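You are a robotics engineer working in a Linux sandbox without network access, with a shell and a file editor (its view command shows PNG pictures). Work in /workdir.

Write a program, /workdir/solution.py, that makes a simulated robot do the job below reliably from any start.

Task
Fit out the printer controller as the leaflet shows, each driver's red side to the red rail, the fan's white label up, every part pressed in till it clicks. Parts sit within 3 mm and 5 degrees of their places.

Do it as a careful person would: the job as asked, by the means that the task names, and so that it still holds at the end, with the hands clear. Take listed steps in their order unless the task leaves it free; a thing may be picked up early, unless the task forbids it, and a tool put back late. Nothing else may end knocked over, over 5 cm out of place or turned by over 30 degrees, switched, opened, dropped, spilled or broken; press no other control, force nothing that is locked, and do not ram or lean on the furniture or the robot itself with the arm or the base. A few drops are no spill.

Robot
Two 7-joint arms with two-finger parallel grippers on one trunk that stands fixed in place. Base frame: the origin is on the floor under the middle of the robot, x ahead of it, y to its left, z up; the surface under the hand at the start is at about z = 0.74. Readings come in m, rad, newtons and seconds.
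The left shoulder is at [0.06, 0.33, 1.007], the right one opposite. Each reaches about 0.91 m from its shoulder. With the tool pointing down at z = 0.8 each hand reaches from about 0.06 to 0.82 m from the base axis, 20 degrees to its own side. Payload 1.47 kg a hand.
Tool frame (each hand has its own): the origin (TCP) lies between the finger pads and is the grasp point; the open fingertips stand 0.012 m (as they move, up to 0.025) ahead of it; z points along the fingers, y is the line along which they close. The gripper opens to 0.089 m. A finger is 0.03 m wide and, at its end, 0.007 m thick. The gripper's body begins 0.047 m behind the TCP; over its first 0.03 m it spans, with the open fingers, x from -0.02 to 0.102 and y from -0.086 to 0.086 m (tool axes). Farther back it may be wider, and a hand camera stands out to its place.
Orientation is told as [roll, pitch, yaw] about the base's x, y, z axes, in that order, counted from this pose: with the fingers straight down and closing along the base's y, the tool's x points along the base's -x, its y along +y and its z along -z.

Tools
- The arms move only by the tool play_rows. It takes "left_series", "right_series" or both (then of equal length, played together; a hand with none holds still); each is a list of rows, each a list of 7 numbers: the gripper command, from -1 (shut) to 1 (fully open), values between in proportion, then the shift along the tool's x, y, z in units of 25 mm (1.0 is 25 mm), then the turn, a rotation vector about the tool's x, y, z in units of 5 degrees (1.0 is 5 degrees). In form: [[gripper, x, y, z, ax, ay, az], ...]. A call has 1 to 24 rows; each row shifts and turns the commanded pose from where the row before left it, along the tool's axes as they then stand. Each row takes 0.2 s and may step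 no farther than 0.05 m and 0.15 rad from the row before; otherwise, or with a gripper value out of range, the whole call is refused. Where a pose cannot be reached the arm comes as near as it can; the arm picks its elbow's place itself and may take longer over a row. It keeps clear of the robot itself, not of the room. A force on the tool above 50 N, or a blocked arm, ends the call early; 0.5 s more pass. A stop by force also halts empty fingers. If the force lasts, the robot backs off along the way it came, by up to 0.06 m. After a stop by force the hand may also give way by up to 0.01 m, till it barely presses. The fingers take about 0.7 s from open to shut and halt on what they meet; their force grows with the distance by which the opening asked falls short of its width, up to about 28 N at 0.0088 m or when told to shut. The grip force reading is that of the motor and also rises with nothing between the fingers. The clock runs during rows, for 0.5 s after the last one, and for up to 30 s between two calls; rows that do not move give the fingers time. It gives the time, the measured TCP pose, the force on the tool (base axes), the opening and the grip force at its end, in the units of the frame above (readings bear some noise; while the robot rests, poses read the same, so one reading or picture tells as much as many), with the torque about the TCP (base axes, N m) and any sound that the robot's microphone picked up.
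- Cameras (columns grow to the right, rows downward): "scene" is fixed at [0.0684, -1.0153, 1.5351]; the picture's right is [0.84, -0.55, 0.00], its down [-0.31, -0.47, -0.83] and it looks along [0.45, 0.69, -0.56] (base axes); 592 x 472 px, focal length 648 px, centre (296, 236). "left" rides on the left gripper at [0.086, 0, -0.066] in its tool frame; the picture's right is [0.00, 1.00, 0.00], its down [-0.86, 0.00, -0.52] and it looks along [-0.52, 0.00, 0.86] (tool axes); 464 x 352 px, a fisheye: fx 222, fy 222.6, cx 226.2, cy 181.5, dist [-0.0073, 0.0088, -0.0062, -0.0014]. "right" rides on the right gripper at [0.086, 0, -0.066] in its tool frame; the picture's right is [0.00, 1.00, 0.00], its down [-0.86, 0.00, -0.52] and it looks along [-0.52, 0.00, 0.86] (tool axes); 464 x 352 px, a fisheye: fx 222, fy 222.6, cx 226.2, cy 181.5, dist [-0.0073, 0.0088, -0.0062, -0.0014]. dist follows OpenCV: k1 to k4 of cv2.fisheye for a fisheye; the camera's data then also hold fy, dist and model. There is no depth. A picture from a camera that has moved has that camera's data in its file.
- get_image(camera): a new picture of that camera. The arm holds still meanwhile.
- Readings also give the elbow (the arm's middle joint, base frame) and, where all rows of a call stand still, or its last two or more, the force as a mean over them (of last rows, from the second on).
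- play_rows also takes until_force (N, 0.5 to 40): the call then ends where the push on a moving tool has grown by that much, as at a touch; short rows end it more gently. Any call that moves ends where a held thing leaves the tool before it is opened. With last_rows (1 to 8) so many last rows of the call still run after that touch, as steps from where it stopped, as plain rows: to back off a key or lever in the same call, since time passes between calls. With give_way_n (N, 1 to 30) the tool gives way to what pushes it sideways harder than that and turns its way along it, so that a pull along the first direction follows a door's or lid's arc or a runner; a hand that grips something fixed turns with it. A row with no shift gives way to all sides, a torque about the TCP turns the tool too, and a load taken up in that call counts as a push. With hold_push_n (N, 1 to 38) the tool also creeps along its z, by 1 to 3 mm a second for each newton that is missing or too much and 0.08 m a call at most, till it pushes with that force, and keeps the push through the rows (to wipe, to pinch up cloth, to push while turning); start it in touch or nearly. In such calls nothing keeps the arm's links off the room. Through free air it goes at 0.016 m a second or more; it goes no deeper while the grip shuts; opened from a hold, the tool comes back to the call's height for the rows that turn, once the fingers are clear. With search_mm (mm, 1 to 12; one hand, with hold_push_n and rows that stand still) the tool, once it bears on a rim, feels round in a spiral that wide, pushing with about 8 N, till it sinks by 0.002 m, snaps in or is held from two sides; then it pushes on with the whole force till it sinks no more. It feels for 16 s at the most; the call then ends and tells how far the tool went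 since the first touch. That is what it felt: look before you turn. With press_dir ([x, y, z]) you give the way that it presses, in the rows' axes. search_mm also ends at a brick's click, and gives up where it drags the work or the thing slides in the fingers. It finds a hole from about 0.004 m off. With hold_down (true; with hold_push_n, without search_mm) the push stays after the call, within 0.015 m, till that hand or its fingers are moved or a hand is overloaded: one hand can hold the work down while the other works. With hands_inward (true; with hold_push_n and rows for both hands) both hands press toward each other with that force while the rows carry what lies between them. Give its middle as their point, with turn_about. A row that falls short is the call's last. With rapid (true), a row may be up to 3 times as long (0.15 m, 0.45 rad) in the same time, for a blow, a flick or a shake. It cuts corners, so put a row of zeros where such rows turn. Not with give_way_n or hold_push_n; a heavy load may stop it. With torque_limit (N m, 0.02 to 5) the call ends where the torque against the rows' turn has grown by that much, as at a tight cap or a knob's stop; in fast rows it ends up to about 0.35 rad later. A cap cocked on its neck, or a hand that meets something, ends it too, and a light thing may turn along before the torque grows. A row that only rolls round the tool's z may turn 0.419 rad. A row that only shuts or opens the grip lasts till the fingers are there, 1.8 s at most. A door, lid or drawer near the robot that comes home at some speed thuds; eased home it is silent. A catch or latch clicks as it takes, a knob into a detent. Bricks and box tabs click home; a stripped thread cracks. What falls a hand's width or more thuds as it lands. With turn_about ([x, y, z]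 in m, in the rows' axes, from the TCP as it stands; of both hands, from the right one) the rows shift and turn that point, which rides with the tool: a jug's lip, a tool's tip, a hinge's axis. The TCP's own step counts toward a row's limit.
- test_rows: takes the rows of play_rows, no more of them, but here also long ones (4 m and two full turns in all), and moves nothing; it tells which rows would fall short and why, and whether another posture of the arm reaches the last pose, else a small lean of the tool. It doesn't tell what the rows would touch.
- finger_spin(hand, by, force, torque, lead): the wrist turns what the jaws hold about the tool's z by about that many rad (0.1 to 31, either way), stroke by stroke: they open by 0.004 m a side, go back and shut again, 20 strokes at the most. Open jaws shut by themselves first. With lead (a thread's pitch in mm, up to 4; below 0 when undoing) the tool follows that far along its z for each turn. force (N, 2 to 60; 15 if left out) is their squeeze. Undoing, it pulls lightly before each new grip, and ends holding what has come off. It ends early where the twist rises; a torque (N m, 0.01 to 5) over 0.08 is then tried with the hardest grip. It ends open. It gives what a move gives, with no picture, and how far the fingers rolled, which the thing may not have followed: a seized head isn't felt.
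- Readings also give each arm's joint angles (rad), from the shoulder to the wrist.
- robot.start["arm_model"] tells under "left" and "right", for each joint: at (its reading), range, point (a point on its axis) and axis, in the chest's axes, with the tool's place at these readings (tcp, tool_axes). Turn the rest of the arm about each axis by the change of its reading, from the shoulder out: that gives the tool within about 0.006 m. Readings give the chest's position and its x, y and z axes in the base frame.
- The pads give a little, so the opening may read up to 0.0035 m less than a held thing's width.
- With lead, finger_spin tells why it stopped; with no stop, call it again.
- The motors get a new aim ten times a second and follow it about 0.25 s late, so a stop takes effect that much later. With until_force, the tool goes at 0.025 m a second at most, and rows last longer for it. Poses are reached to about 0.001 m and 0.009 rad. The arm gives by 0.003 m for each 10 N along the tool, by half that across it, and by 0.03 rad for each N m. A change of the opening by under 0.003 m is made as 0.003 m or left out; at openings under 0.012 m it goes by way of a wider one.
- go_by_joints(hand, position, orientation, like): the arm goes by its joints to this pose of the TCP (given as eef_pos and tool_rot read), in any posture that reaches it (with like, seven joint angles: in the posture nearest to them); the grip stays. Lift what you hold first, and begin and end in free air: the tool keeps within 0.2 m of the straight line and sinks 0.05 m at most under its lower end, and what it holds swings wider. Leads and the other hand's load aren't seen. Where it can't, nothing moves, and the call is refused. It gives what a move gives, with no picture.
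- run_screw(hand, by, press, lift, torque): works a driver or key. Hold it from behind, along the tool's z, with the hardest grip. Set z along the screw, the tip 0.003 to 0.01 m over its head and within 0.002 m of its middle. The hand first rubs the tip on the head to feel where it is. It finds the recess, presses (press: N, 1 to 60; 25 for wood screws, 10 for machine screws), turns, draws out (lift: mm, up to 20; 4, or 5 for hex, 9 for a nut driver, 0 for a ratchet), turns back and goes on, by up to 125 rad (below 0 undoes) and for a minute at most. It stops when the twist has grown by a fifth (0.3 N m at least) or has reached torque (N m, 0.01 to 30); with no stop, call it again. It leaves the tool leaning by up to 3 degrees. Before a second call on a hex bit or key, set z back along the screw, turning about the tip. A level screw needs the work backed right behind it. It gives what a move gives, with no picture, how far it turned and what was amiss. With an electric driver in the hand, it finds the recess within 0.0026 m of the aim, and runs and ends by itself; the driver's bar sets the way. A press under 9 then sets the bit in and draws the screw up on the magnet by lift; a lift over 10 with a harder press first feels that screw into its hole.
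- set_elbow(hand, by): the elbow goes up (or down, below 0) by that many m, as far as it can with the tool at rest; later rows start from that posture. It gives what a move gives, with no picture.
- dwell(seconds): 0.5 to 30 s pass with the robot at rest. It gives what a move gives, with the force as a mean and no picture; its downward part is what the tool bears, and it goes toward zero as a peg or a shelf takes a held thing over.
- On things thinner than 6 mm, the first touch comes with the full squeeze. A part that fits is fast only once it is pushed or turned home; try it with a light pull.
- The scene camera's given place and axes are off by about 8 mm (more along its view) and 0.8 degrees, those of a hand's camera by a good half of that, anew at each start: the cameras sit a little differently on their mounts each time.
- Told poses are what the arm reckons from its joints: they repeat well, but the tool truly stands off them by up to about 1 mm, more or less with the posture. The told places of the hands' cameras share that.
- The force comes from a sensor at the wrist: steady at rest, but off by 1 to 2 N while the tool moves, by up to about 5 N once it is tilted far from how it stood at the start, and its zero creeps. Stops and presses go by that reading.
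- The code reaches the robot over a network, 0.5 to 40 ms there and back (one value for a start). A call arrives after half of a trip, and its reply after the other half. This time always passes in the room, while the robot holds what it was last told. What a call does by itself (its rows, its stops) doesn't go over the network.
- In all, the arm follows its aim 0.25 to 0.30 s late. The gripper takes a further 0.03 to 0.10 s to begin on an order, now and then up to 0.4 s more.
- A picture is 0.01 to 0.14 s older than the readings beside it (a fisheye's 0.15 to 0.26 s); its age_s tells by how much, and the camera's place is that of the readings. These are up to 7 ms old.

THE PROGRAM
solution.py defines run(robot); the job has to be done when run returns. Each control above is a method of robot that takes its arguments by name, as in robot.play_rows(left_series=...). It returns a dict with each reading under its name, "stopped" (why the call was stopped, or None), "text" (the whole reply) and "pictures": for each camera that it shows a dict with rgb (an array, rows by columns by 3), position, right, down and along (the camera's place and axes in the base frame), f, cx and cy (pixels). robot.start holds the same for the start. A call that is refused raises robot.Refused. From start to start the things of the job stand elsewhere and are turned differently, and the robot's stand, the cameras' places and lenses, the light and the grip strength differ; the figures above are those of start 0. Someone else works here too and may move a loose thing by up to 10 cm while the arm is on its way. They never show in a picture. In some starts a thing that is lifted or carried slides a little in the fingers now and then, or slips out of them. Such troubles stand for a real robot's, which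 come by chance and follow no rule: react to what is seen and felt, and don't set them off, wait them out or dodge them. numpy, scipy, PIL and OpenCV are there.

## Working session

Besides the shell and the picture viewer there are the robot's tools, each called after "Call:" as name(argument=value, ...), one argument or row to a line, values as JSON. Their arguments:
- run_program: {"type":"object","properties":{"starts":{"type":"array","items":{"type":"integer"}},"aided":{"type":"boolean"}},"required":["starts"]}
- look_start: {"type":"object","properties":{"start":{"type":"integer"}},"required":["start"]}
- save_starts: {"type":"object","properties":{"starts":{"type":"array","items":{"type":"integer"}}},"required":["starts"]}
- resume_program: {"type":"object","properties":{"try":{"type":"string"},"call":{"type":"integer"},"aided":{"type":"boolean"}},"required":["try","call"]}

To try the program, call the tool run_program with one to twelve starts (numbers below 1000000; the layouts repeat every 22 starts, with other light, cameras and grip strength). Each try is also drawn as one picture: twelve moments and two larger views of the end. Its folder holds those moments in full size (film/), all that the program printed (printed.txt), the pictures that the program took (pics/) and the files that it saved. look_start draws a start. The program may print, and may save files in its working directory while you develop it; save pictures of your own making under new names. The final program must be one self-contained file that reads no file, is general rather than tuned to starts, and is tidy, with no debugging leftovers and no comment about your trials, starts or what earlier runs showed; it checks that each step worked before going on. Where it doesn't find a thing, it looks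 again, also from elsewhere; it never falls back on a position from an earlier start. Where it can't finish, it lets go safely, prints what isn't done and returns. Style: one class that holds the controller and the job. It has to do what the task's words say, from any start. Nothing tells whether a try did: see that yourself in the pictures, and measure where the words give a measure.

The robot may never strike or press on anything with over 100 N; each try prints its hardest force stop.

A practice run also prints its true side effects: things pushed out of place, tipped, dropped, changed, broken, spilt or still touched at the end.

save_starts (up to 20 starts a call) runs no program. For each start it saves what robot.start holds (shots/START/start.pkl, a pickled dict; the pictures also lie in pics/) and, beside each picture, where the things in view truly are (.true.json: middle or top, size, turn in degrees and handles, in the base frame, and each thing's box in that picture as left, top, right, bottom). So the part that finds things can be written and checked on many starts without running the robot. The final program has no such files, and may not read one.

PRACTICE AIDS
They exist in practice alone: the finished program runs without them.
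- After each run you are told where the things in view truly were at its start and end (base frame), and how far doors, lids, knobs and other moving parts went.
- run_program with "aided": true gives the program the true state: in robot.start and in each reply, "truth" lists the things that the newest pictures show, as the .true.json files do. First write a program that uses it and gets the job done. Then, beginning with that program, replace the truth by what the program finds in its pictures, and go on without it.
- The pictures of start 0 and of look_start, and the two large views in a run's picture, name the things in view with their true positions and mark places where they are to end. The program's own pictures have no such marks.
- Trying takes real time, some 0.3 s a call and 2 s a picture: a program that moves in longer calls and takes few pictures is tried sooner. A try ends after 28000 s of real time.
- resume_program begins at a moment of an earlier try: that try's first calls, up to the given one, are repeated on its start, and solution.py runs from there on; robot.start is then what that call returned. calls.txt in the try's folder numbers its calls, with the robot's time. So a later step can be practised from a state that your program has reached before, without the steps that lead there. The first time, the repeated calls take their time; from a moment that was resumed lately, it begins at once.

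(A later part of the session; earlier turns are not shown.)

```bash
cd /workdir; cat src/a_geometry.py src/b_shapes.py
```

```text
"""Fits out the printer controller: drivers, plugs, fuses, wifi module, lid and fan.

Things are found by matching drawn models of the kit against the hand cameras' pictures. A planner
chains grasps that stand each part up and bring it to its socket, where it is pressed till it clicks.
Poses are 4 x 4 matrices in metres; the shapes of the kit and the hand are given in millimetres.
"""
import functools
import itertools
from types import SimpleNamespace as Record

import cv2
import numpy as np
from scipy.spatial.transform import Rotation

MM = 1e-3
DEG = np.pi / 180
X, Y, Z = np.eye(3)
DOWN = np.diag([-1., 1., -1.])
SIDE = {'left': 1, 'right': -1}


# ---------------------------------------------------------------- poses

def rot(vector):
    vector = np.asarray(vector, float)
    return Rotation.from_rotvec(vector.reshape(-1, 3)).as_matrix().reshape(vector.shape + (3,))


def rotvec(T):
    return Rotation.from_matrix(T[..., :3, :3].reshape(-1, 3, 3)).as_rotvec().reshape(T.shape[:-2] + (3,))


def pose(rotation=np.eye(3), position=(0, 0, 0)):
    T = np.zeros(np.broadcast_shapes(np.shape(rotation)[:-2], np.shape(position)[:-1]) + (4, 4))
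    T[..., :3, :3], T[..., :3, 3], T[..., 3, 3] = rotation, position, 1
    return T


def inv(T):
    return np.linalg.inv(T)


def norm(vector):
    return np.linalg.norm(vector, axis=-1)


def put(T, points):
    return np.asarray(points) @ T[:3, :3].T + T[:3, 3]


def twist(x):
    return pose(rot(x[3:]), x[:3])


def untwist(T):
    return np.concatenate([T[..., :3, 3], rotvec(T)], -1)


def turned(angle):
    return pose(rot(np.multiply.outer(angle, Z)))


def shifted(T, offset):
    return pose(T[..., :3, :3], T[..., :3, 3] + offset)


def raised(T, height):
    return shifted(T, np.multiply.outer(height, Z))


def aligning(a, b):
    """The least rotation that brings direction a to direction b."""
    axis = np.cross(a, b)
    angle = np.arctan2(norm(axis), np.dot(a, b))
    return rot(angle * (axis / norm(axis) if norm(axis) > 1e-9 else X))


def levelled(T):
    return pose(aligning(T[:3, 2], Z) @ T[:3, :3], T[:3, 3])


def between(A, B, share):
    share = np.asarray(share)[..., None]
    return pose(A[:3, :3] @ rot(share * rotvec(inv(A) @ B)), A[:3, 3] + share * (B - A)[:3, 3])


def tilt(T):
    return np.arccos(np.clip(T[..., 2, 2], -1, 1))


def lean(tool):
    return np.pi - tilt(tool)


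def grid(*axes):
    return np.stack(np.meshgrid(*axes, indexing='ij'), -1).reshape(-1, len(axes))


# ---------------------------------------------------------------- arms

def arm_model(start, hand):
    data = start['arm_model'][hand]
    chest = pose(np.transpose(start['chest axes']), start['chest position'])
    axes = np.array(data['axis']) @ chest[:3, :3].T
    return Record(side=SIDE[hand], at=np.array(data['at']), limits=np.array(data['range']).T,
                  points=put(chest, data['point']), axes=axes / norm(axes)[:, None],
                  tool=chest @ pose(np.transpose(data['tool_axes']), data['tcp']))


def forward(arm, joints):
    """Tool poses and Jacobians (turns weighed as 0.3 m a radian) for rows of joint angles."""
    turns = rot((joints - arm.at)[..., None] * arm.axes)
    links = pose(turns, arm.points - np.einsum('njab,jb->nja', turns, arm.points))
    for j in range(1, 7):
        links[:, j] = links[:, j - 1] @ links[:, j]
    tools = links[:, 6] @ arm.tool
    axes = np.einsum('njab,jb->nja', links[..., :3, :3], arm.axes)
    points = np.einsum('njab,jb->nja', links[..., :3, :3], arm.points) + links[..., :3, 3]
    jacobian = np.concatenate([np.cross(axes, tools[:, None, :3, 3] - points), .3 * axes], -1)
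    return tools, jacobian.transpose(0, 2, 1)


def postures(arm, tools, near=None):
    """Elbow-up joint angles for tool poses, and how awkward each is (infinite when out of reach)."""
    wrist = tools[:, :3, 3] - .27 * tools[:, :3, 2] - arm.points[0]
    azimuth = np.arctan2(wrist[:, 1], wrist[:, 0])
    joints = np.tile([0, .3, 0, 1.6, 0, 1.3, 0.], (len(tools), 1))
    joints[:, 0] = np.clip(-arm.side * azimuth, -1.6, 1.6)
    roll = rotvec(inv(forward(arm, joints)[0]) @ tools)
    joints[:, 6] = roll @ (arm.axes[6] @ arm.tool[:3, :3])
    if near is not None:
        joints[:] = near
    for step in range(22):
        reached, jacobian = forward(arm, joints)
        error = np.c_[(tools - reached)[:, :3, 3], .3 * rotvec(tools @ inv(reached))]
        square = jacobian @ jacobian.transpose(0, 2, 1)
        wish = -joints * [0, 0, .4, 0, 0, 0, 0] * (step < 16)
        rest = error[..., None] - jacobian @ wish[..., None]
        change = wish + (jacobian.transpose(0, 2, 1) @ np.linalg.solve(square + 1e-4 * np.eye(6), rest))[..., 0]
        change /= np.maximum(1, abs(change).max(1, keepdims=True) / .5)
        joints = np.clip(joints + change, *(arm.limits + [[.1], [-.1]]))
    room = np.minimum(joints - arm.limits[0], arm.limits[1] - joints).min(1)
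    agility = np.sqrt(abs(np.linalg.eigvalsh(square)[:, 0]))
    cost = (.03 / np.maximum(agility, 1e-3)) ** 2 + 2 * np.maximum(0, .45 - room) + .05 * abs(joints[:, 4])
    body = wrist + arm.points[0]
    across = np.maximum(-body[:, 1] * arm.side, 0)
    free = (norm(body[:, :2]) > .24) & (norm(wrist[:, :2]) > .2) & (body[:, 0] > .1 + .45 * across) & (across < .3)
    return joints, np.where((norm(error) < .3 * MM) & (agility > .025) & (joints[:, 3] > .2) & free, cost, np.inf)


# ---------------------------------------------------------------- shapes of the kit and the hand

PALETTE = {
    'table': (.46, .54, .49), 'wood': (.63, .58, .46), 'grey': (.28, .28, .26), 'black': (.13, .13, .12),
    'dark': (.15, .19, .15), 'pins': (.24, .21, .13), 'silver': (.43, .44, .43), 'white': (.66, .66, .62),
    'pcb': (.12, .27, .18), 'green': (.19, .51, .28), 'blue': (.16, .34, .6), 'yellow': (.6, .49, .13),
    'red': (.58, .17, .14), 'orange': (.64, .39, .11), 'purple': (.34, .25, .4),
}
MATERIAL = {name: number for number, name in enumerate(PALETTE)}


def span(length, middle=0):
    return middle - length / 2, middle + length / 2


def box(material, x, y, z, cuts=(), solid=True):
    """A box, less what lies beyond the planes in cuts (normal, point). Paint is not solid."""
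    low, high = np.sort([x, y, z], 1).T
    planes = [np.c_[np.r_[np.eye(3), -np.eye(3)], np.r_[high, -low]]]
    planes += [[np.r_[normal, np.dot(normal, point)] / norm(normal)] for normal, point in cuts]
    return Record(material=material, planes=np.vstack(planes) * [1, 1, 1, MM], low=low * MM, high=high * MM, solid=solid)


def disc(material, axis, middle, radius, extent, solid=False):
    spans = [span(2 * radius, c) for c in middle]
    spans.insert(axis, extent)
    normals = [np.insert([np.cos(a), np.sin(a)], axis, 0) for a in DEG * np.array([30, 60, 120, 150, 210, 240, 300, 330])]
    return box(material, *spans, [(n, np.insert(np.array(middle, float), axis, 0) + radius * n) for n in normals], solid)


def frame(material, middle, inner, wall, z, bevel=0, rail=None):
    """Four walls round an opening; rail is the material of the wall on the -x side."""
    (x, y), (a, b), walls = middle, np.divide(inner, 2), []
    for s in (-1, 1):
        cut_x = [((-s, 0, 1), (x + s * a, 0, z[1] - bevel))] if bevel else []
        cut_y = [((0, -s, 1), (0, y + s * b, z[1] - bevel))] if bevel else []
        walls += [box(rail if rail and s < 0 else material, (x + s * a, x + s * (a + wall)), span(2 * (b + wall), y), z, cut_x),
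                  box(material, span(2 * (a + bevel), x), (y + s * b, y + s * (b + wall)), z, cut_y)]
    return walls


def model(solids):
    low, high = np.array([s.low for s in solids]), np.array([s.high for s in solids])
    counts = [len(s.planes) for s in solids]
    hard = np.array([s.solid for s in solids])
    corners = (low[:, None] + grid(*[(0, 1)] * 3) * (high - low)[:, None])[hard]
    return Record(planes=np.vstack([s.planes for s in solids]), first=np.r_[0, np.cumsum(counts)],
                  materials=np.repeat([MATERIAL[s.material] for s in solids], counts), corners=corners,
                  points=low[:, None] + grid(*[(0, .5, 1)] * 3) * (high - low)[:, None],
                  middle=(low[hard].min(0) + high[hard].max(0)) / 2, size=high[hard].max(0) - low[hard].min(0))


DRIVER_SOCKETS = [(-52 + 26 * i, 25) for i in range(5)]
PLUG_SOCKETS = [(-60 + 27 * i, -27) for i in range(3)]
FUSE_SOCKETS = [(24, -29), (57, -29)]
WIFI_SOCKET = (52, -3)
HOLDERS = {'plug holder': [(135, 25), (185, 25), (235, 25)], 'fuse holder': [(-130, -105), (-180, -105)],
           'wifi holder': [(-235, -105)]}
BOARD = np.array([660, 280, 12]) * MM
CASE_RIM = 9.9
LID_TOP = 28


def case_model():
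    solids = frame('grey', (0, 0), (164.3, 104.4), 1.9, (-10.5, CASE_RIM))
    solids += [box('grey', span(166), span(106), (-10.5, -8.5)), box('pcb', span(154.3), span(94.3), (-1.6, 0)),
               box('black', span(13.5, -5), span(13.5, -7), (0, 1.7))]
    solids += [disc('silver', 2, (-62 + 11 * i, -6), 3.1, (0, 5.2), True) for i in range(4)]
    solids += frame('white', WIFI_SOCKET, (20.6, 2.4), 3.1, (0, 7.9), 1.2)
    for (x, y), colour in zip(DRIVER_SOCKETS, ['blue'] * 3 + ['yellow'] * 2):
        solids += frame('black', (x, y), (13.6, 19.2), 3.05, (0, 8), 1.4, 'red')
        solids.append(box(colour, span(19.3, x), span(6.3, 8.85), (0, .1), solid=False))
    for x, y in PLUG_SOCKETS:
        solids += frame('green', (x, y), (14.3, 8.3), 3.2, (0, 8.9), 1.3)
        solids.append(box('pcb', span(14.3, x), span(8.3, y), (0, .1), solid=False))
    for (x, y), colour in zip(FUSE_SOCKETS, ('red', 'blue')):
        solids += frame('black', (x, y), (15.1, 2.3), 3.05, (0, 7.8), 1.2)
        solids += [box(colour, span(21, x), span(6.4, -40.2), (0, .1), solid=False),
                   box('black', span(15.1, x), span(2.3, y), (0, .1), solid=False)]
    return model(solids)


def holder_model(inner):
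    return model(frame('grey', (0, 0), inner, 3.2, (0, 8.5), .8) + [box('wood', span(inner[0]), span(inner[1]), (0, .1), solid=False)])


def driver_model(colour):
    return model([box('pins', span(13.2), span(18.8), (0, 5.9)), box(colour, span(15.1), span(20.6), (5.65, 8.9)),
                  box('red', (-8.2, -4.5), span(20.7), (5.45, 9.4)), box('black', (4.5, 8.2), span(20.7), (5.45, 9.4)),
                  box(colour, span(10.7), span(13.9), (5.9, 22.3))])


def plug_model():
    solids = [box('green', span(13.8), span(7.85), (0, 9.2)), box('green', span(17.3), span(12.7), (8.2, 22.6))]
    for s in (-1, 1):
        solids += [disc('dark', 1, (s * 4.05, 15.9), 2, span(16)),
                   box('dark', span(4.3, s * 4.1), span(4.2), (21.6, 22.7), solid=False)]
    return model(solids)


def fuse_model(colour):
    return model([box('silver', span(14.4), span(1.8), (0, 7.3)), box(colour, span(18.8), span(4.8), (6.3, 18.8))])


def wifi_model():
    return model([box('black', span(20), span(2), (0, 11.9)), box('purple', span(24.4), span(1.8), (10, 28)),
                  box('silver', span(16.2), span(5.2), (13.5, 21.2)), box('black', span(24.4), span(4.8), (7.6, 11.9))])


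def lid_model():
    solids = [box('orange', span(168), span(108), (0, LID_TOP)), box('orange', span(160), span(100), (-6, 0)),
              disc('dark', 2, (0, 0), 16.4, (27, 28.1))]
    solids += frame('orange', (0, 0), (40.8, 40.8), 3, (27, 38), 1)
    solids += [box('dark', span(1.5, s * (40 + 7 * i)), span(60), (27, 28.1), solid=False) for s in (-1, 1) for i in range(6)]
    return model(solids)


def fan_model():
    return model([box('black', span(40), span(40), (0, 19.9)), disc('black', 2, (0, 0), 17.9, (1, 19.95)),
                  disc('white', 2, (0, 0), 7.7, (1, 20.1))])


def tip_reach(width):
    """How far the fingertips stand ahead of the TCP at an opening (mm)."""
    return np.sqrt(55 ** 2 - ((width - 17) / 2) ** 2) - 29.9


def finger_model(width):
    tip, a, solids = tip_reach(width), width / 2, []
    for s in (-1, 1):
        for half, y, z in ((14.7, (a, a + 2.2), (tip - 39.2, tip - 1.6)), (15.5, (a + 2.2, a + 7.2), (tip - 40.2, tip))):
            bevels = [((k, 0, 1), (k * (half - 2.4), 0, z[1])) for k in (-1, 1)]
            solids.append(box('black', span(2 * half), np.multiply(s, y), z, bevels))
        solids += [box('black', span(15.2), (s * (a + 6), s * (a + 14)), (tip - 50, tip - 12)),
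                   disc('black', 0, (s * (a + 10.9), tip - 46.3), 5.15, span(27.9))]
    return model(solids)


def shell(boxes, step):
    """Points on the faces of boxes (mm)."""
    points = []
    for spans in boxes:
        low, high = np.sort(spans, 1).T
        inside = grid(*[np.linspace(a, b, int(np.ceil((b - a) / step)) + 1) for a, b in zip(low, high)])
        points.append(inside[(np.isclose(inside, low) | np.isclose(inside, high)).any(1)])
    return np.vstack(points) * MM


@functools.lru_cache(None)
def hand_outline(width, opening):
    """Points on the fingers, as they sweep from opening to width, and on the rest of the hand."""
    tip, a, b = tip_reach(width), width / 2, opening / 2
    fingers = [(span(30), (s * (a + 1), s * (b + 7.2)), (tip - 24, tip)) for s in (-1, 1)]
    fingers += [(span(15.2), (s * (b + 10), s * (b + 14)), (tip - 24, tip - 12)) for s in (-1, 1)]
    body = [(span(24), (s * (a + 4), s * (b + 12)), (tip - 42, tip - 26)) for s in (-1, 1)]
    body += [(span(30), span(2 * b + 44), (-47, tip - 44)), (span(40), span(2 * b + 84), (-77, -44)),
             (span(76), span(104), (-130, -68)), ((-58, -35), span(32), (-120, -83)), ((35, 109), span(44), (-105, -60))]
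    return shell(fingers, 4.5), np.r_[shell(body, 15), shell([(span(100), span(110), (-320, -130))], 50)]


def kind(shape, colour, rests, turns=2, sockets=(), slack=None, holder=None, perch=0.):
    """rests: the directions that may point up on a flat top; turns: the order of its symmetry;
    slack: the tilt (degrees) from which it falls upright; perch: its height when it stands in its holder."""
    large = shape.size[0] > .1
    return Record(model=shape, colour=MATERIAL[colour], rests=[np.divide(up, norm(up)) for up in rests], turns=turns,
                  sockets=sockets, slack=slack, holder=holder, perch=perch * MM, large=large,
                  skin=shell(shape.corners[:, [0, 7]].transpose(0, 2, 1) / MM, max(3, shape.size[0] / MM / 12)),
                  hull=shell([np.transpose([shape.middle - shape.size / 2, shape.middle + shape.size / 2]) / MM], 12),
                  groups=None, stances=None)


DRIVER_RESTS = [Z, (1, 0, -.225), (-1, 0, -.225), (0, 1, -.265), (0, -1, -.265), -Z]
KINDS = {
    'case': kind(case_model(), 'pcb', [Z], 1),
    'blue driver': kind(driver_model('blue'), 'blue', DRIVER_RESTS, 1, DRIVER_SOCKETS[:3], slack=18),
    'yellow driver': kind(driver_model('yellow'), 'yellow', DRIVER_RESTS, 1, DRIVER_SOCKETS[3:], slack=18),
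    'plug': kind(plug_model(), 'green', [Z, Y, X, -Z], 2, PLUG_SOCKETS, slack=6),
    'red fuse': kind(fuse_model('red'), 'red', [Y, X, -Z], 2, FUSE_SOCKETS[:1], holder='fuse holder', perch=2),
    'blue fuse': kind(fuse_model('blue'), 'blue', [Y, X, -Z], 2, FUSE_SOCKETS[1:], holder='fuse holder', perch=2),
    'wifi module': kind(wifi_model(), 'purple', [Y, X], 2, [WIFI_SOCKET], holder='wifi holder', perch=1),
    'lid': kind(lid_model(), 'orange', [Z], 2, [(0, 0)]),
    'fan': kind(fan_model(), 'black', [Z, X, -Z], 4, [(0, 0)]),
    'plug holder': kind(holder_model((15.3, 9.3)), 'grey', [Z]),
    'fuse holder': kind(holder_model((15.9, 3.3)), 'grey', [Z]),
    'wifi holder': kind(holder_model((21.9, 3.4)), 'grey', [Z]),
}
PARTS = [name for name in KINDS if KINDS[name].sockets]


def same_colour(name):
    return [other for other in KINDS if KINDS[other].colour == KINDS[name].colour]


def resting(shape, rotation, place):
    """Poses in which the shape's middle lies over place and its lowest corner at place's height."""
    offset = rotation @ shape.middle
    offset[..., 2] = (rotation[..., 2, :] @ shape.corners.reshape(-1, 3).T).min(-1)
    return pose(rotation, place - offset)
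```

```bash
cd /workdir; cat src/c_vision.py src/d_grasps.py
```

```text
# ---------------------------------------------------------------- drawing models into fisheye pictures

def distorted(lens, angle):
    square, k = np.minimum(angle * angle, 2.2), lens.dist
    return 1 + square * (k[0] + square * (k[1] + square * (k[2] + square * k[3])))


def project(lens, points):
    radius = np.hypot(points[..., 0], points[..., 1]) + 1e-12
    angle = np.arctan2(radius, points[..., 2])
    return lens.centre + lens.focal * points[..., :2] * (angle * distorted(lens, angle) / radius)[..., None]


def unproject(lens, pixels):
    flat = (pixels - lens.centre) / lens.focal
    radius = angle = norm(flat) + 1e-12
    for _ in range(6):
        angle = radius / distorted(lens, angle)
    return np.concatenate([flat * (np.sin(angle) / radius)[..., None], np.cos(angle)[..., None]], -1)


def lens_model(picture):
    """The lens, with the ray of each pixel and of four scattered samples in each pixel."""
    lens = Record(centre=np.array([picture['cx'], picture['cy']]), focal=np.array([picture['f'], picture['fy']]),
                  dist=picture['dist'], size=np.array(picture['rgb'].shape[1::-1]), rays={})
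    for fine in (1, 2):
        pixels = np.mgrid[:lens.size[0] * fine, :lens.size[1] * fine].T + .5
        pixels += np.random.default_rng(0).uniform(-.5, .5, pixels.shape) * (fine - 1)
        lens.rays[fine] = np.stack([np.float32(unproject(lens, row / fine - .5).T) for row in pixels], 1)
    return lens


def window(lens, points, margin):
    pixels = project(lens, points).reshape(-1, 2)
    return np.clip(np.r_[pixels.min(0) - margin, pixels.max(0) + margin + 2], 0, np.tile(lens.size, 2)).astype(int)


def crop(image, area):
    return image[area[1]:area[3], area[0]:area[2]]


def render(lens, items, area, fine=1):
    """For (shape, pose in the camera) items: each sample's face number (0: none) and inverse distance."""
    x0, y0, x1, y1 = area * fine
    rays = lens.rays[fine][:, y0:y1, x0:x1]
    near, faces, base = np.zeros(rays.shape[1:], np.float32), np.zeros(rays.shape[1:], np.int32), 1
    for shape, T in items:
        normals = shape.planes[:, :3] @ T[:3, :3].T
        offsets = shape.planes[:, 3] + normals @ T[:3, 3]
        planes = (normals / offsets[:, None]).astype(np.float32)
        pixels = (project(lens, put(T, shape.points)) + .5) * fine - [x0, y0]
        low, high = pixels.min(1), pixels.max(1)
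        pad = 1 + .03 * (high - low).max(1, keepdims=True)
        bounds = np.clip(np.c_[low - pad, high + pad + 1], 0, [x1 - x0, y1 - y0] * 2).astype(int)
        for i in np.flatnonzero((bounds[:, 2:] > bounds[:, :2]).all(1)):
            a, b, c, d = bounds[i]
            ids = np.arange(shape.first[i], shape.first[i + 1])
            front = offsets[ids] < 0
            if front.any():
                crossing = (planes[ids] @ rays[:, b:d, a:c].reshape(3, -1)).reshape(-1, d - b, c - a)
                entry = crossing[front].min(0)
                hit = (entry > crossing[~front].max(0)) & (entry > near[b:d, a:c])
                near[b:d, a:c][hit] = entry[hit]
                faces[b:d, a:c][hit] = base + ids[front][crossing[front][:, hit].argmin(0)]
        base += len(shape.planes)
    return faces, near


def blur(image, sigma):
    return cv2.GaussianBlur(image, (0, 0), sigma, borderType=cv2.BORDER_REPLICATE)


def band(image, sigma):
    return blur(image, sigma) - blur(image, 3 * sigma + 1.5)


def halve(image):
    return cv2.resize(image, None, fx=.5, fy=.5, interpolation=cv2.INTER_AREA)


def paint(seen, faces):
    """The picture redrawn with one colour for each face, on a smooth backdrop."""
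    flat = faces.ravel()
    count = np.maximum(np.bincount(flat), 1)[:, None]
    free = halve((faces == 0).astype(np.float32))
    weight = (blur(free, .8) ** 6 + 1e-9)[..., None]
    backdrop = (blur(seen * weight, 2) + .01 * blur(seen * weight, 6)) / (blur(weight, 2) + .01 * blur(weight, 6))[..., None]
    colours, missing = 0, seen
    for _ in range(3):
        samples = cv2.resize(missing, None, fx=2, fy=2, interpolation=cv2.INTER_NEAREST).reshape(-1, 3)
        colours = np.clip(colours + np.transpose([np.bincount(flat, c) for c in samples.T]) / count, 0, None)
        colours[0] = 0
        drawn = halve(colours.astype(np.float32)[faces]) + backdrop * free[..., None]
        missing = seen - blur(drawn, .6)
    return drawn


def edge_equations(view, items, sigma):
    """Normal equations for the twist of the first item that brings its edges onto those in the picture."""
    lens, (shape, T) = view.lens, items[0]
    area = window(lens, put(T, shape.points), 6 + 2 * sigma)
    if min(area[2:] - area[:2]) < 8:
        return np.zeros((6, 6)), np.zeros(6)
    seen = crop(view.image, area)
    faces, near = render(lens, items, area, 2)
    drawn = band(paint(seen, faces), np.hypot(sigma, .5))
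    edges = cv2.morphologyEx(faces.astype(np.float32), cv2.MORPH_GRADIENT, np.ones((2, 2))) > 0
    reach = np.ones((2 * int(2 * sigma + 1.6) + 1,) * 2, np.uint8)
    foremost = cv2.dilate(near * edges, reach)[::2, ::2]
    own = cv2.dilate(near * (edges & (faces <= len(shape.planes))), reach)[::2, ::2]
    v, u = np.nonzero((own > 0) & (own >= foremost))
    residual = (band(seen, sigma) - drawn)[v, u]
    slope = np.stack([cv2.Sobel(drawn, cv2.CV_32F, 1 - k, k, scale=1 / 8)[v, u] for k in (0, 1)], -1)
    steep = np.sqrt((slope ** 2).sum((1, 2)))
    weight = 1 / (1 + (norm(residual) / (.02 + .5 * sigma * steep)) ** 2) / (.03 + steep)
    points = lens.rays[1][:, v + area[1], u + area[0]].T / own[v, u, None]
    flow = np.stack([project(lens, points + 1e-5 * axis) - project(lens, points) for axis in T[:3, :3].T], -1) / 1e-5
    jacobian = -slope @ np.concatenate([flow, np.cross(put(inv(T), points)[:, None], flow)], -1)
    weighted = (jacobian * weight[:, None, None]).reshape(-1, 6)
    return weighted.T @ jacobian.reshape(-1, 6), weighted.T @ residual.ravel()


def misfit(view, items, area, plain=False):
    """How much of the detail in an area of the picture the items leave unexplained, on a smooth or a plain backdrop."""
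    seen = crop(view.image, area)
    drawn = paint(seen, render(view.lens, items, area, 2)[0] + plain)
    return np.log1p((norm(band(seen, .8) - band(drawn, .95)) / .015) ** 2).sum()


def align(sights, T, pivot, spread, blurs=(2.5, 2, 1.5, 1.2, 1, .7, .7, .7)):
    """Refines a pose on the edges in (view, world-to-camera, shape, other items) sights.
    spread tells how far the thing may shift along (mm) and turn about (degrees) the pivot's axes."""
    local = inv(pivot) @ T
    back = inv(local)
    adjoint = np.block([[back[:3, :3], np.cross(back[:3, 3], back[:3, :3].T).T], [np.zeros((3, 3)), back[:3, :3]]])
    stiffness, move = np.diag((2 / np.multiply(spread, np.repeat([MM, DEG], 3))) ** 2), np.eye(4)
    for sigma in blurs:
        equations = [edge_equations(view, [(shape, to_camera @ pivot @ move @ local), *others], sigma)
                     for view, to_camera, shape, others in sights]
        matrix, vector = map(sum, zip(*equations))
        step = np.linalg.solve(adjoint.T @ matrix @ adjoint + stiffness, 1.2 * adjoint.T @ vector - stiffness @ untwist(move))
        move = move @ twist(step)
    return pivot @ move @ local


# ---------------------------------------------------------------- colours

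LEVELS, UNIT = 40, 40


def colour_table():
    """Log likelihood of each colour under each material, over a range of shade and glare."""
    colours = (grid(*[np.arange(LEVELS) + .5] * 3) / LEVELS).astype(np.float32) ** 2
    table = np.full((len(PALETTE), len(colours)), .05, np.float32)
    shades = {.4: .08, .55: .12, .7: .17, .85: .2, 1: .2, 1.15: .15, 1.35: .08}
    glares = {0: .7, .07: .15, .16: .09, .3: .04, .5: .02}
    for row, base in zip(table, PALETTE.values()):
        for (shade, a), (glare, b) in itertools.product(shades.items(), glares.items()):
            middle = np.minimum(np.multiply(base, shade), 1) * (1 - glare) + .9 * glare
            sigma = .012 + .04 * middle.max()
            away = colours - middle.astype(np.float32)
            square = (away ** 2).sum(1) - .75 * (away @ (middle / norm(middle))) ** 2
            row += a * b * np.exp(-square / (2 * sigma ** 2)) / (31.5 * sigma ** 3)
    return np.log(table)


def colour_codes(image):
    return np.minimum(np.sqrt(image) * LEVELS, LEVELS - 1).astype(np.int32) @ np.array([LEVELS ** 2, LEVELS, 1], np.int32)


def match(sights, shape, T, offsets, samples=200):
    """The colour evidence for a shape at a pose moved by each of the offsets, and the area (mm2) it is summed over."""
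    middle, total, seen = put(T, shape.middle), np.zeros(len(offsets)), 1
    for sight in sights:
        lens, to_camera, evidence = sight.lens, sight.to_camera, sight.evidence
        area = window(lens, put(to_camera @ T, shape.points), 1)
        faces, near = render(lens, [(shape, to_camera @ T)], area)
        v, u = np.nonzero(faces)
        stride = len(v) // samples + 1
        v, u = v[::stride], u[::stride]
        here, there = put(to_camera, middle), put(to_camera, middle + offsets)
        shifts = np.rint(project(lens, there) - project(lens, here)).astype(int)
        rows = np.clip(v + area[1] + shifts[:, 1:], 0, lens.size[1] - 1)
        columns = np.clip(u + area[0] + shifts[:, :1], 0, lens.size[0] - 1)
        areas = (near[v, u] * lens.focal[0] * MM) ** -2 * stride / len(sights)
        in_front = 1 / near[v, u] + np.float32(norm(there) - norm(here))[:, None] < sight.depth[rows, columns]
        total += (evidence[shape.materials[faces[v, u] - 1], rows, columns] * in_front) @ np.float32(areas / UNIT)
        seen += (crop(sight.clear, area)[v, u] & (crop(sight.depth, area)[v, u] * near[v, u] > 1)) @ areas
    return total, seen


# ---------------------------------------------------------------- grasps

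def pad_contact(face):
    """For each place of a pad's tip over a depth raster of 0.5 mm: the level it meets and the area (mm2) it touches."""
    level = cv2.dilate(face, np.ones((73, 61), np.uint8), anchor=(30, 72))
    area = np.zeros_like(face)
    for height in np.unique(face)[1:]:
        touched = cv2.boxFilter(np.float32(face > height - .35), -1, (61, 73), anchor=(30, 72), normalize=False,
                                borderType=cv2.BORDER_CONSTANT)
        area[level == height] = touched[level == height] / 4
    near = np.ones((5, 5), np.uint8)
    return level, cv2.erode(area, near) * (cv2.dilate(level, near) - cv2.erode(level, near) < .4)


def grasp_groups(shape):
    """The ways to pinch a shape that hold with an error of 1 mm, grouped by the tool's turn and the width."""
    low, high, middle = shape.corners[:, 0] / MM, shape.corners[:, 7] / MM, shape.middle / MM
    half = int(min(norm(shape.size) / MM / 2, 36)) + 14
    steps, groups = np.arange(-half, half + .1, .5), []
    for axis, closing in enumerate(np.eye(3)):
        others = [k for k in range(3) if k != axis]
        narrow = high[:, axis] - low[:, axis] < 80
        opening = max(high[narrow, axis].max() - low[narrow, axis].min() + 4.5, 12.5)
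        for angle in np.arange(0, 360, 5) * DEG:
            along = rot(angle * closing) @ (Y if axis == 2 else -Z)
            across = np.cross(closing, along)
            raster = middle + steps[:, None, None] * along + steps[:, None] * across
            inside = np.all([(raster[..., k, None] >= low[:, k]) & (raster[..., k, None] <= high[:, k]) for k in others], 0)
            (a, area_a), (b, area_b) = (pad_contact(np.float32(np.where(inside, side, -99).max(-1)))
                                        for side in (high[:, axis], -low[:, axis]))
            raster[..., axis] = (a - b) / 2
            depth = steps[inside.any((1, 2))].max() + 4
            keep = np.ix_(np.flatnonzero(steps < depth)[::2], np.flatnonzero(steps % 1.5 == 0))
            widths, areas, places = np.round(a + b)[keep], np.minimum(area_a, area_b)[keep], raster[keep]
            for rounded in np.unique(widths[(areas > 4) & (widths < 80) & (widths > (axis == 2) * (opening - 6))]):
                chosen = (widths == rounded) & (areas > 4)
                width = float((a + b)[keep][chosen].max())
                groups += [Record(turn=np.transpose([s * across, s * closing, along]), width=width, opening=opening,
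                                  places=(places[chosen] - tip_reach(width) * along) * MM, cost=14 / areas[chosen] + (width < 4))
                           for s in (1, -1)]
    return groups


def pinch_groups(kind, T):
    """The ways to pinch a thing that lies anyhow, with the pads on whatever stands out, grouped like grasps."""
    reach = round(norm(kind.model.size) / MM / 12) * 2
    tips, groups = grid(np.arange(-4, 5) * (reach + 15) / 4, np.linspace(-2, 2, 11) * reach), []
    for yaw, pitch in grid(np.arange(0, 360, 15), np.arange(-45, 46, 15)) * DEG:
        turn = T[:3, :3].T @ rot(yaw * Z) @ rot(pitch * Y) @ DOWN
        x, y, z = ((kind.skin - kind.model.middle) @ turn / MM).T
        inside = (abs(x - tips[:, :1]) < 14) & (z < tips[:, 1:] - 2.2)
        high, low, share = np.where(inside, y, -99).max(1), np.where(inside, y, 99).min(1), inside.mean(1)
        widths = np.round((high - low) / 2) * 2
        for width, aside in itertools.product(np.unique(widths[(share > .1) & (widths < 70)]), (0, -2.5, 2.5, -5, 5)):
            chosen = (widths == width) & (share > .1)
            places = np.c_[tips[:, 0], (high + low) / 2 + aside, tips[:, 1] - tip_reach(width)][chosen] * MM
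            groups.append(Record(turn=turn, width=width, opening=max(width + 4.5 + 2 * abs(aside), 12.5),
                                 places=kind.model.middle + places @ turn.T, cost=.6 / share[chosen] + width / 10 + abs(aside) / 4))
    return groups
```

```bash
cd /workdir; cat src/e_robot.py; cat src/g_planning.py
```

```text
# ---------------------------------------------------------------- the robot and the job

TABLE = .74
MAP_CORNER, MAP_SIZE = np.array([.1, -.75]), (1050, 1500)
TILE = 3
TILES = np.dstack([*(np.indices(np.floor_divide(MAP_SIZE, TILE)) * TILE * MM + (MAP_CORNER + MM)[:, None, None]),
                   np.full(np.floor_divide(MAP_SIZE, TILE), TABLE + BOARD[2])])
STEEPEST, REACH = 61 * DEG, .69
YAWS, PITCHES = np.arange(0, 360, 15) * DEG, np.arange(-60, 61, 7.5) * DEG
RESTING, FREE = (6, 6, .5, .3, .3, 20), (6, 6, 6, 20, 20, 20)


def cells(points):
    index = np.clip(((points[..., :2] - MAP_CORNER) / MM + .5).astype(int), 0, np.subtract(MAP_SIZE, 1))
    return index[..., 0], index[..., 1]


def clearance(heights, tools, points):
    """For each tool pose, how far the lowest of the points is above the height map."""
    world = points @ tools[:, :3, :3].transpose(0, 2, 1) + tools[:, None, :3, 3]
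    return (world[..., 2] - heights[cells(world)]).min(1, initial=1)


def gaps(heights, places, points):
    """Like clearance, for one set of points moved to each of the places; without a map, above a height of 0."""
    if heights is None:
        return places[:, 2] + points[:, 2].min()
    rows, columns = cells(places)
    index = (rows * MAP_SIZE[1] + columns)[:, None] + np.rint(points[:, :2] / MM).astype(int) @ [MAP_SIZE[1], 1]
    return places[:, 2] + (np.float32(points[:, 2]) - heights.take(index, mode='clip')).min(1)


def widened(heights, margin):
    return cv2.dilate(heights, np.ones((2 * margin + 1,) * 2, np.uint8))


def narrowed(mask, margin):
    return cv2.erode(mask, np.ones((2 * margin + 1,) * 2, np.uint8))


def stamped(ground, things):
    """A height map with the things' solids put on it."""
    heights = np.zeros_like(ground)
    solids = [corners for thing in things for corners in put(thing.pose, thing.kind.model.corners)]
    for corners in sorted(solids, key=lambda corners: corners[:, 2].max()):
        cv2.fillConvexPoly(heights, cv2.convexHull(np.int32(np.transpose(cells(corners)[::-1]))), corners[:, 2].max())
    return np.maximum(heights, ground)


class Fitter:
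    def __init__(self, robot):
        self.robot, self.reading = robot, robot.start
        self.arms = {hand: arm_model(robot.start, hand) for hand in SIDE}
        self.lenses = {hand: lens_model(robot.start['pictures'][hand]) for hand in SIDE}
        self.mounts, self.opening, self.parked = {}, {}, set()
        for hand in SIDE:
            picture = robot.start['pictures'][hand]
            camera = pose(np.transpose([picture[key] for key in ('right', 'down', 'along')]), picture['position'])
            self.mounts[hand] = inv(self.tool(hand)) @ camera
            self.opening[hand] = self.width(hand)
        self.gains, self.likelihood = dict.fromkeys(SIDE, 1.), colour_table()
        self.ground = np.full(MAP_SIZE, TABLE + .07, np.float32)
        self.floor = np.full(MAP_SIZE, TABLE, np.float32)
        self.board = self.table = self.held = None
        self.clicked, self.unsettled = False, True
        self.things, self.load, self.efforts = [], np.zeros((0, 3)), {}

    # ------------------------------------------------------------ moving

    def tool(self, hand):
        turn = Rotation.from_euler('xyz', self.reading[hand + '_tool_rot']).as_matrix()
        return pose(turn @ DOWN, self.reading[hand + '_eef_pos'])

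    def joints(self, hand):
        return np.array(self.reading[hand + '_joint angles'])

    def width(self, hand):
        return self.reading[hand + '_width'] / MM

    def call(self, control, **arguments):
        """True if the call ran to its end, false if it was stopped, None if it was refused."""
        try:
            self.reading = getattr(self.robot, control)(**arguments)
        except self.robot.Refused as refusal:
            self.note('refused', refusal)
            return None
        self.clicked |= 'snap' in str(self.reading.get('heard'))
        return not self.reading['stopped']

    def play(self, hand, steps, **options):
        """Plays twists of the tool as rows; false if the call was stopped."""
        grip = np.clip(self.opening[hand] / 44.5 - 1, -1, 1)
        rows = np.c_[np.full(len(steps), grip), steps / np.repeat([.025, 5 * DEG], 3)].tolist()
        return all(self.call('play_rows', **{hand + '_series': rows[i:i + 24]}, **options) for i in range(0, len(rows), 24))

    def grip(self, hand, opening):
        self.opening[hand] = opening
        self.play(hand, np.zeros((3, 6)))

    def line(self, hand, target, pace=.03, settle=2, **options):
        """Moves the tool straight to target; false if it was stopped on the way."""
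        start = self.tool(hand)
        way = untwist(inv(start) @ target)
        count = int(max(norm(way[:3]) / pace, norm(way[3:]) / .12)) + 1
        poses = between(start, target, np.linspace(0, 1, count + 1))
        return self.play(hand, np.r_[untwist(inv(poses[:-1]) @ poses[1:]), np.zeros((settle, 6))], **options)

    def swing(self, hand, target, joints, splits=3):
        """Goes to a pose by the joints; a way that is refused is gone in halves."""
        angles = Rotation.from_matrix(target[:3, :3] @ DOWN).as_euler('xyz')
        done = self.call('go_by_joints', hand=hand, position=target[:3, 3].tolist(), orientation=angles.tolist(), like=joints.tolist())
        if done is None and splits:
            halfway = (self.joints(hand) + joints) / 2
            legs = (forward(self.arms[hand], halfway[None])[0][0], halfway), (target, joints)
            return all(self.swing(hand, *leg, splits - 1) for leg in legs)
        return bool(done)

    def arrived(self, hand, target):
        return norm(untwist(inv(self.tool(hand)) @ target) * [1, 1, 1, .08, .08, .08]) < 3 * MM

    def route(self, hand, target):
        """A way to a pose that keeps clear of everything: where to rise to first, and the legs to go by the joints.
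        It is as low as it may be; at need the arm folds on the way, or is drawn in at its ends."""
        arm, heights, opening = self.arms[hand], self.airspace(), round(self.width(hand))
        points = np.r_[(*hand_outline(opening, opening), self.load)]
        ends, share = np.array([self.tool(hand), target]), np.linspace(0, 1, 21)
        lowest = (ends[:, 2, :3] @ points.T).min(1) + ends[:, 2, 3]
        outward = (ends[:, :3, 3] - arm.points[0]) * [1, 1, 0]
        levels = TABLE + np.array([0, .05, .07, .09, .12, .15, .12, .15, .2])
        for drawn, (level, fold) in itertools.product((0, .08), zip(levels, [0] * 6 + [.4] * 3)):
            rises = np.maximum(level - lowest, 0)
            first, last = shifted(raised(ends, rises), -drawn * outward * (norm(outward) > .6)[:, None] * (rises > 0)[:, None])
            start = postures(arm, first[None], self.joints(hand))[0][0] if rises[0] else self.joints(hand)
            (goal,), (cost,) = postures(arm, last[None])
            path = start + np.outer(share, goal - start) + np.outer(1 - abs(2 * share - 1), [0, -fold, 0, 0, 0, 0, 0])
            tools = forward(arm, path)[0]
            margin = .006 + .025 * min(1, abs(goal - start).max()) * np.sin(np.pi * share)
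            slopes = np.r_[between(ends[0], first, share[4::4]), between(target, last, share[4::4])]
            if (np.isfinite(cost) and (clearance(heights, tools, points) > margin).all()
                    and (not drawn or clearance(heights, slopes, points).min() > 0)):
                stray = norm(tools[:, :3, 3] - between(first, last, share)[:, :3, 3]).max()
                split = fold or stray > .12 or tools[:, 2, 3].min() < min(first[2, 3], last[2, 3]) - .035
                return first if rises[0] else None, [(tools[10], path[10])] * bool(split) + [(last, goal)]
        return None, []

    def travel(self, hand, target):
        """Brings the tool to a pose in free air; false if it didn't get there."""
        first, legs = self.route(hand, target)
        self.parked.discard(hand)
        return (bool(legs) and (first is None or self.line(hand, first, settle=0)) and all(self.swing(hand, *leg) for leg in legs)
                and self.line(hand, target) and self.arrived(hand, target))

    def park(self, hand):
        if hand not in self.parked:
            side = SIDE[hand]
            self.travel(hand, pose(rot(side * 130 * DEG * Z) @ DOWN, [.33, .56 * side, 1.06]))
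            self.parked.add(hand)

    def take_up(self, hand):
        """Clears the way for one hand by parking the other."""
        self.park('left' if hand == 'right' else 'right')

    # ------------------------------------------------------------ planning

    def groups(self, kind):
        if kind.groups is None:
            kind.groups = grasp_groups(kind.model)
        return kind.groups

    def obstacles(self, skip=None):
        heights = self.heights(skip)
        return Record(tight=widened(heights, 1), roomy=widened(heights, 4), coarse=widened(heights, 10))

    def room(self, kind, T, obstacles, most_lean):
        """For a thing at a pose, what each grasp of each group costs for its nearness to the obstacles."""
        costs = {}
        for number, group in enumerate(self.groups(kind)):
            turn = T[:3, :3] @ group.turn
            if lean(turn) > most_lean or abs(turn[2, 1]) > .35:
                continue
            places, (fingers, body) = put(T, group.places), (points @ turn.T for points in hand_outline(group.width, group.opening))
            fingers, body = fingers[np.argsort(fingers[:, 2])[:280]], body[np.argsort(body[:, 2])[:300]]
            free = np.arange(len(places))
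            for count in (8, 60):
                free = free[gaps(obstacles.tight, places[free], fingers[:count]) > 0]
            gap, wide_gap = (gaps(heights, places[free], fingers) for heights in (obstacles.tight, obstacles.roomy))
            body_gap = gaps(obstacles.coarse, places[free], body)
            cost = np.full(len(places), np.inf)
            cost[free] = np.where((gap > 0) & (body_gap > .004), .8 * (wide_gap < 0), np.inf)
            cost[free] += .3 * np.exp(-abs(gap) / .0015) + 1.5 * np.exp(-abs(body_gap) / .005)
            if np.isfinite(cost.min()):
                costs[number] = cost + .3 * (lean(turn) / STEEPEST) ** 4 + 4 * turn[2, 1] ** 2
        return costs

    def effort(self, tools):
        """For each hand and tool pose, how awkward it is to be there and a little above."""
        both = np.r_[tools, raised(tools, .06)]
        return np.array([postures(self.arms[hand], both)[1].reshape(2, -1).max(0) for hand in SIDE])

    def berth(self, kind, T, obstacles, most_lean=STEEPEST, **facts):
        """A pose in which a thing may be taken or left, with the costs of the grasps there."""
        room, groups = self.room(kind, T, obstacles, most_lean), self.groups(kind)
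        tools = [T @ pose(groups[k].turn, groups[k].places[(cost + groups[k].cost).argmin()]) for k, cost in room.items()]
        effort = dict(zip(room, self.effort(np.array(tools)).T[..., None])) if room else {}
        return Record(**{'poses': T[None], 'room': room, 'effort': effort, 'value': np.full(1, np.inf), 'lands': None,
                         'toll': 0, 'base': None, **facts})

    def spots(self, kind, obstacles):
        """A free place on the table for each hand to set things down at."""
        clear = np.uint8(self.table & (obstacles.tight[cells(TILES)] < TABLE + MM))
        margin = cv2.distanceTransform(clear, cv2.DIST_L2, 5)[::5, ::5] * TILE * MM - norm(kind.model.size[:2]) / 2
        places = TILES[::5, ::5] - BOARD[2] * Z
        merit = 3 * np.minimum(margin, .07) - 9 * (margin < .02)
        return [places.reshape(-1, 3)[(merit - norm(places - [.4, .24 * side, TABLE])).argmax()] for side in SIDE.values()]

    def spot_efforts(self, spot, obstacles):
        """The effort of each hand at a spot, by the tool's yaw and pitch."""
        angles = grid(YAWS, PITCHES)
        tools = pose(rot(angles[:, :1] * Z) @ rot(angles[:, 1:] * Y) @ DOWN, spot)
        fingers, body = hand_outline(18, 30)
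        tools = shifted(tools, -tools[:, :3, 2] * tip_reach(18) * MM + np.outer(.003 + .015 * abs(np.sin(angles[:, 1])), Z))
        if tuple(spot) not in self.efforts:
            self.efforts[tuple(spot)] = self.effort(tools)
        blocked = clearance(widened(obstacles.coarse - (obstacles.coarse < TABLE + MM), 8), tools, body) < .004
        return np.where(blocked, np.inf, self.efforts[tuple(spot)]).reshape(2, len(YAWS), len(PITCHES))

    def table_berths(self, kind, obstacles):
        """The thing's resting poses on the free spots, and the leaning poses from which it falls upright."""
        if kind.stances is None:
            stances = [(aligning(up, Z), 0) for up in kind.rests]
            stances += [(rot(s * angle * DEG * axis), angle / 40) for angle in range(6, (kind.slack or 0) + 1, 6)
                        for axis in (X, Y) for s in (-1, 1)]
            flat = Record(tight=None, roomy=None, coarse=None)
            kind.stances = [(turn, toll, self.room(kind, resting(kind.model, turn, np.zeros(3)), flat, STEEPEST))
                            for turn, toll in stances]
        spots, berths = self.spots(kind, obstacles), []
        tables = np.array([self.spot_efforts(spot, obstacles) for spot in spots])
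        for turn, toll, room in kind.stances:
            effort = {}
            for number in room:
                yaw, pitch, _ = Rotation.from_matrix(turn @ kind.groups[number].turn @ DOWN).as_euler('ZYX')
                column = tables[..., abs(PITCHES - pitch).argmin()]
                effort[number] = np.hstack(np.roll(column, -round(yaw / YAWS[1]), 2))
            poses = np.vstack([resting(kind.model, rot(np.outer(YAWS, Z)) @ turn, spot) for spot in spots])
            berths.append(Record(poses=poses, room=room, effort=effort, value=np.full(len(poses), np.inf), toll=toll,
                                 lands=berths[0] if toll else None, base=None))
        return berths

    def holder_berths(self, thing, obstacles):
        berths = []
        for holder in self.things:
            taken = any(t is not thing and t is not holder and norm(self.middle(t) - self.middle(holder)) < .018 for t in self.things)
            if holder.name == thing.kind.holder and not taken:
                for T in holder.pose @ turned([0, np.pi]):
                    home = self.berth(thing.kind, raised(T, thing.kind.perch), obstacles, base=holder, toll=.3)
                    berths += [home, self.berth(thing.kind, raised(T, thing.kind.perch + .002), obstacles, base=holder, toll=.5, lands=home)]
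        return berths

    def seat_berths(self, kind, seat, obstacles):
        berths, (base,) = [], self.named(seat.base)
        for T in base.pose @ seat.pose @ turned(np.arange(kind.turns) * 2 * np.pi / kind.turns):
            berth = self.berth(kind, T, obstacles, tilt(T) + DEG, base=base, value=np.zeros(1))
            for number, cost in berth.room.items():
                group = kind.groups[number]
                cost += 200 * norm(group.places[:, :2]) + (5 if kind.holder else .3) * abs(group.turn[0, 1])
            berths.append(berth)
        return berths

    def moves(self, kind, source, targets):
        """The cost from each pose of the source, for each target and group of grasps and for both hands."""
        for target in targets:
            value = (target.lands or target).value + target.toll + 1
            if np.isfinite(value.min()):
                for number in source.room.keys() & target.room.keys():
                    costs = source.room[number] + target.room[number] + kind.groups[number].cost
                    arrival = target.effort[number] + value
                    yield costs.min() + source.effort[number] + arrival.min(1, keepdims=True), target, number, costs, arrival

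    def plan(self, thing, seat, earlier=None):
        """The first move of the cheapest chain that brings a thing to its seat, or without one to a free spot.
        A thing that offers no proper grasp is pinched as it lies, only to be put down again."""
        kind, obstacles = thing.kind, self.obstacles(thing)
        stops = on_table = self.table_berths(kind, obstacles)
        if seat:
            stops = on_table + self.holder_berths(thing, obstacles)
            seats = self.seat_berths(kind, seat, obstacles)
            for _, stop in itertools.product(range(3), stops):
                if stop.lands is None:
                    for total, *_ in self.moves(kind, stop, seats + stops):
                        stop.value = np.minimum(stop.value, total.min(0))
            stops = [stop for stop in stops + seats if not (thing.odd and stop.base)]
        else:
            for stop in stops:
                stop.value[:] = 0
        move = self.choose(thing, kind, self.berth(kind, thing.pose, obstacles), stops, obstacles, earlier)
        if (move is None or len(thing.failures) % 4 > 1 and thing.odd) and any(np.isfinite(stop.value).any() for stop in on_table):
            rough = Record(groups=pinch_groups(kind, thing.pose))
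            source = self.berth(rough, thing.pose, obstacles, value=np.zeros(1))
            move = self.choose(thing, rough, source, [source], obstacles, earlier) or move
        if move:
            move.seat = seat if move.base and move.base.kind.large else None
        return move

    def choose(self, thing, kind, source, targets, obstacles, earlier):
        """The cheapest move from the source to one of the targets, shunning grasps that have failed."""
        options = []
        for total, target, number, costs, arrival in self.moves(kind, source, targets):
            turn = thing.pose[:3, :3] @ kind.groups[number].turn
            for index, hand in enumerate(SIDE):
                cost = total[index, 0] + .2 * (hand in self.parked)
                cost += sum(1.5 * (hand == h and np.trace(turn @ failed.T) > 2.9) for h, failed in thing.failures)
                cost -= .5 * (earlier is not None and hand == earlier.hand and np.trace(turn @ earlier.turn.T) > 2.97)
                options.append((cost, hand, target, kind.groups[number], costs.argmin(), arrival[index].argmin(), turn))
        for cost, hand, target, group, place, which, turn in sorted(options, key=lambda option: option[0])[:40]:
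            grasp, end = pose(group.turn, group.places[place]), target.poses[which]
            tools = np.array([thing.pose, end]) @ grasp
            fingers, body = hand_outline(group.width, group.opening)
            if (np.isfinite(cost + self.effort(tools)[list(SIDE).index(hand)].sum())
                    and clearance(obstacles.coarse, tools, body).min() > .003):
                wide = clearance(obstacles.tight, tools, hand_outline(group.width, group.opening + 6)[0]) > -.0001
                return Record(hand=hand, grasp=grasp, turn=turn, width=group.width, openings=group.opening + 5 * wide, cost=cost,
                              gap=clearance(obstacles.tight, tools[:1], fingers)[0], rough=target is source,
                              start=thing.pose, end=end, lands=(target.lands or target).poses[which], base=target.base,
                              within=None if target.base is None else inv(target.base.pose) @ end)
        return None
```

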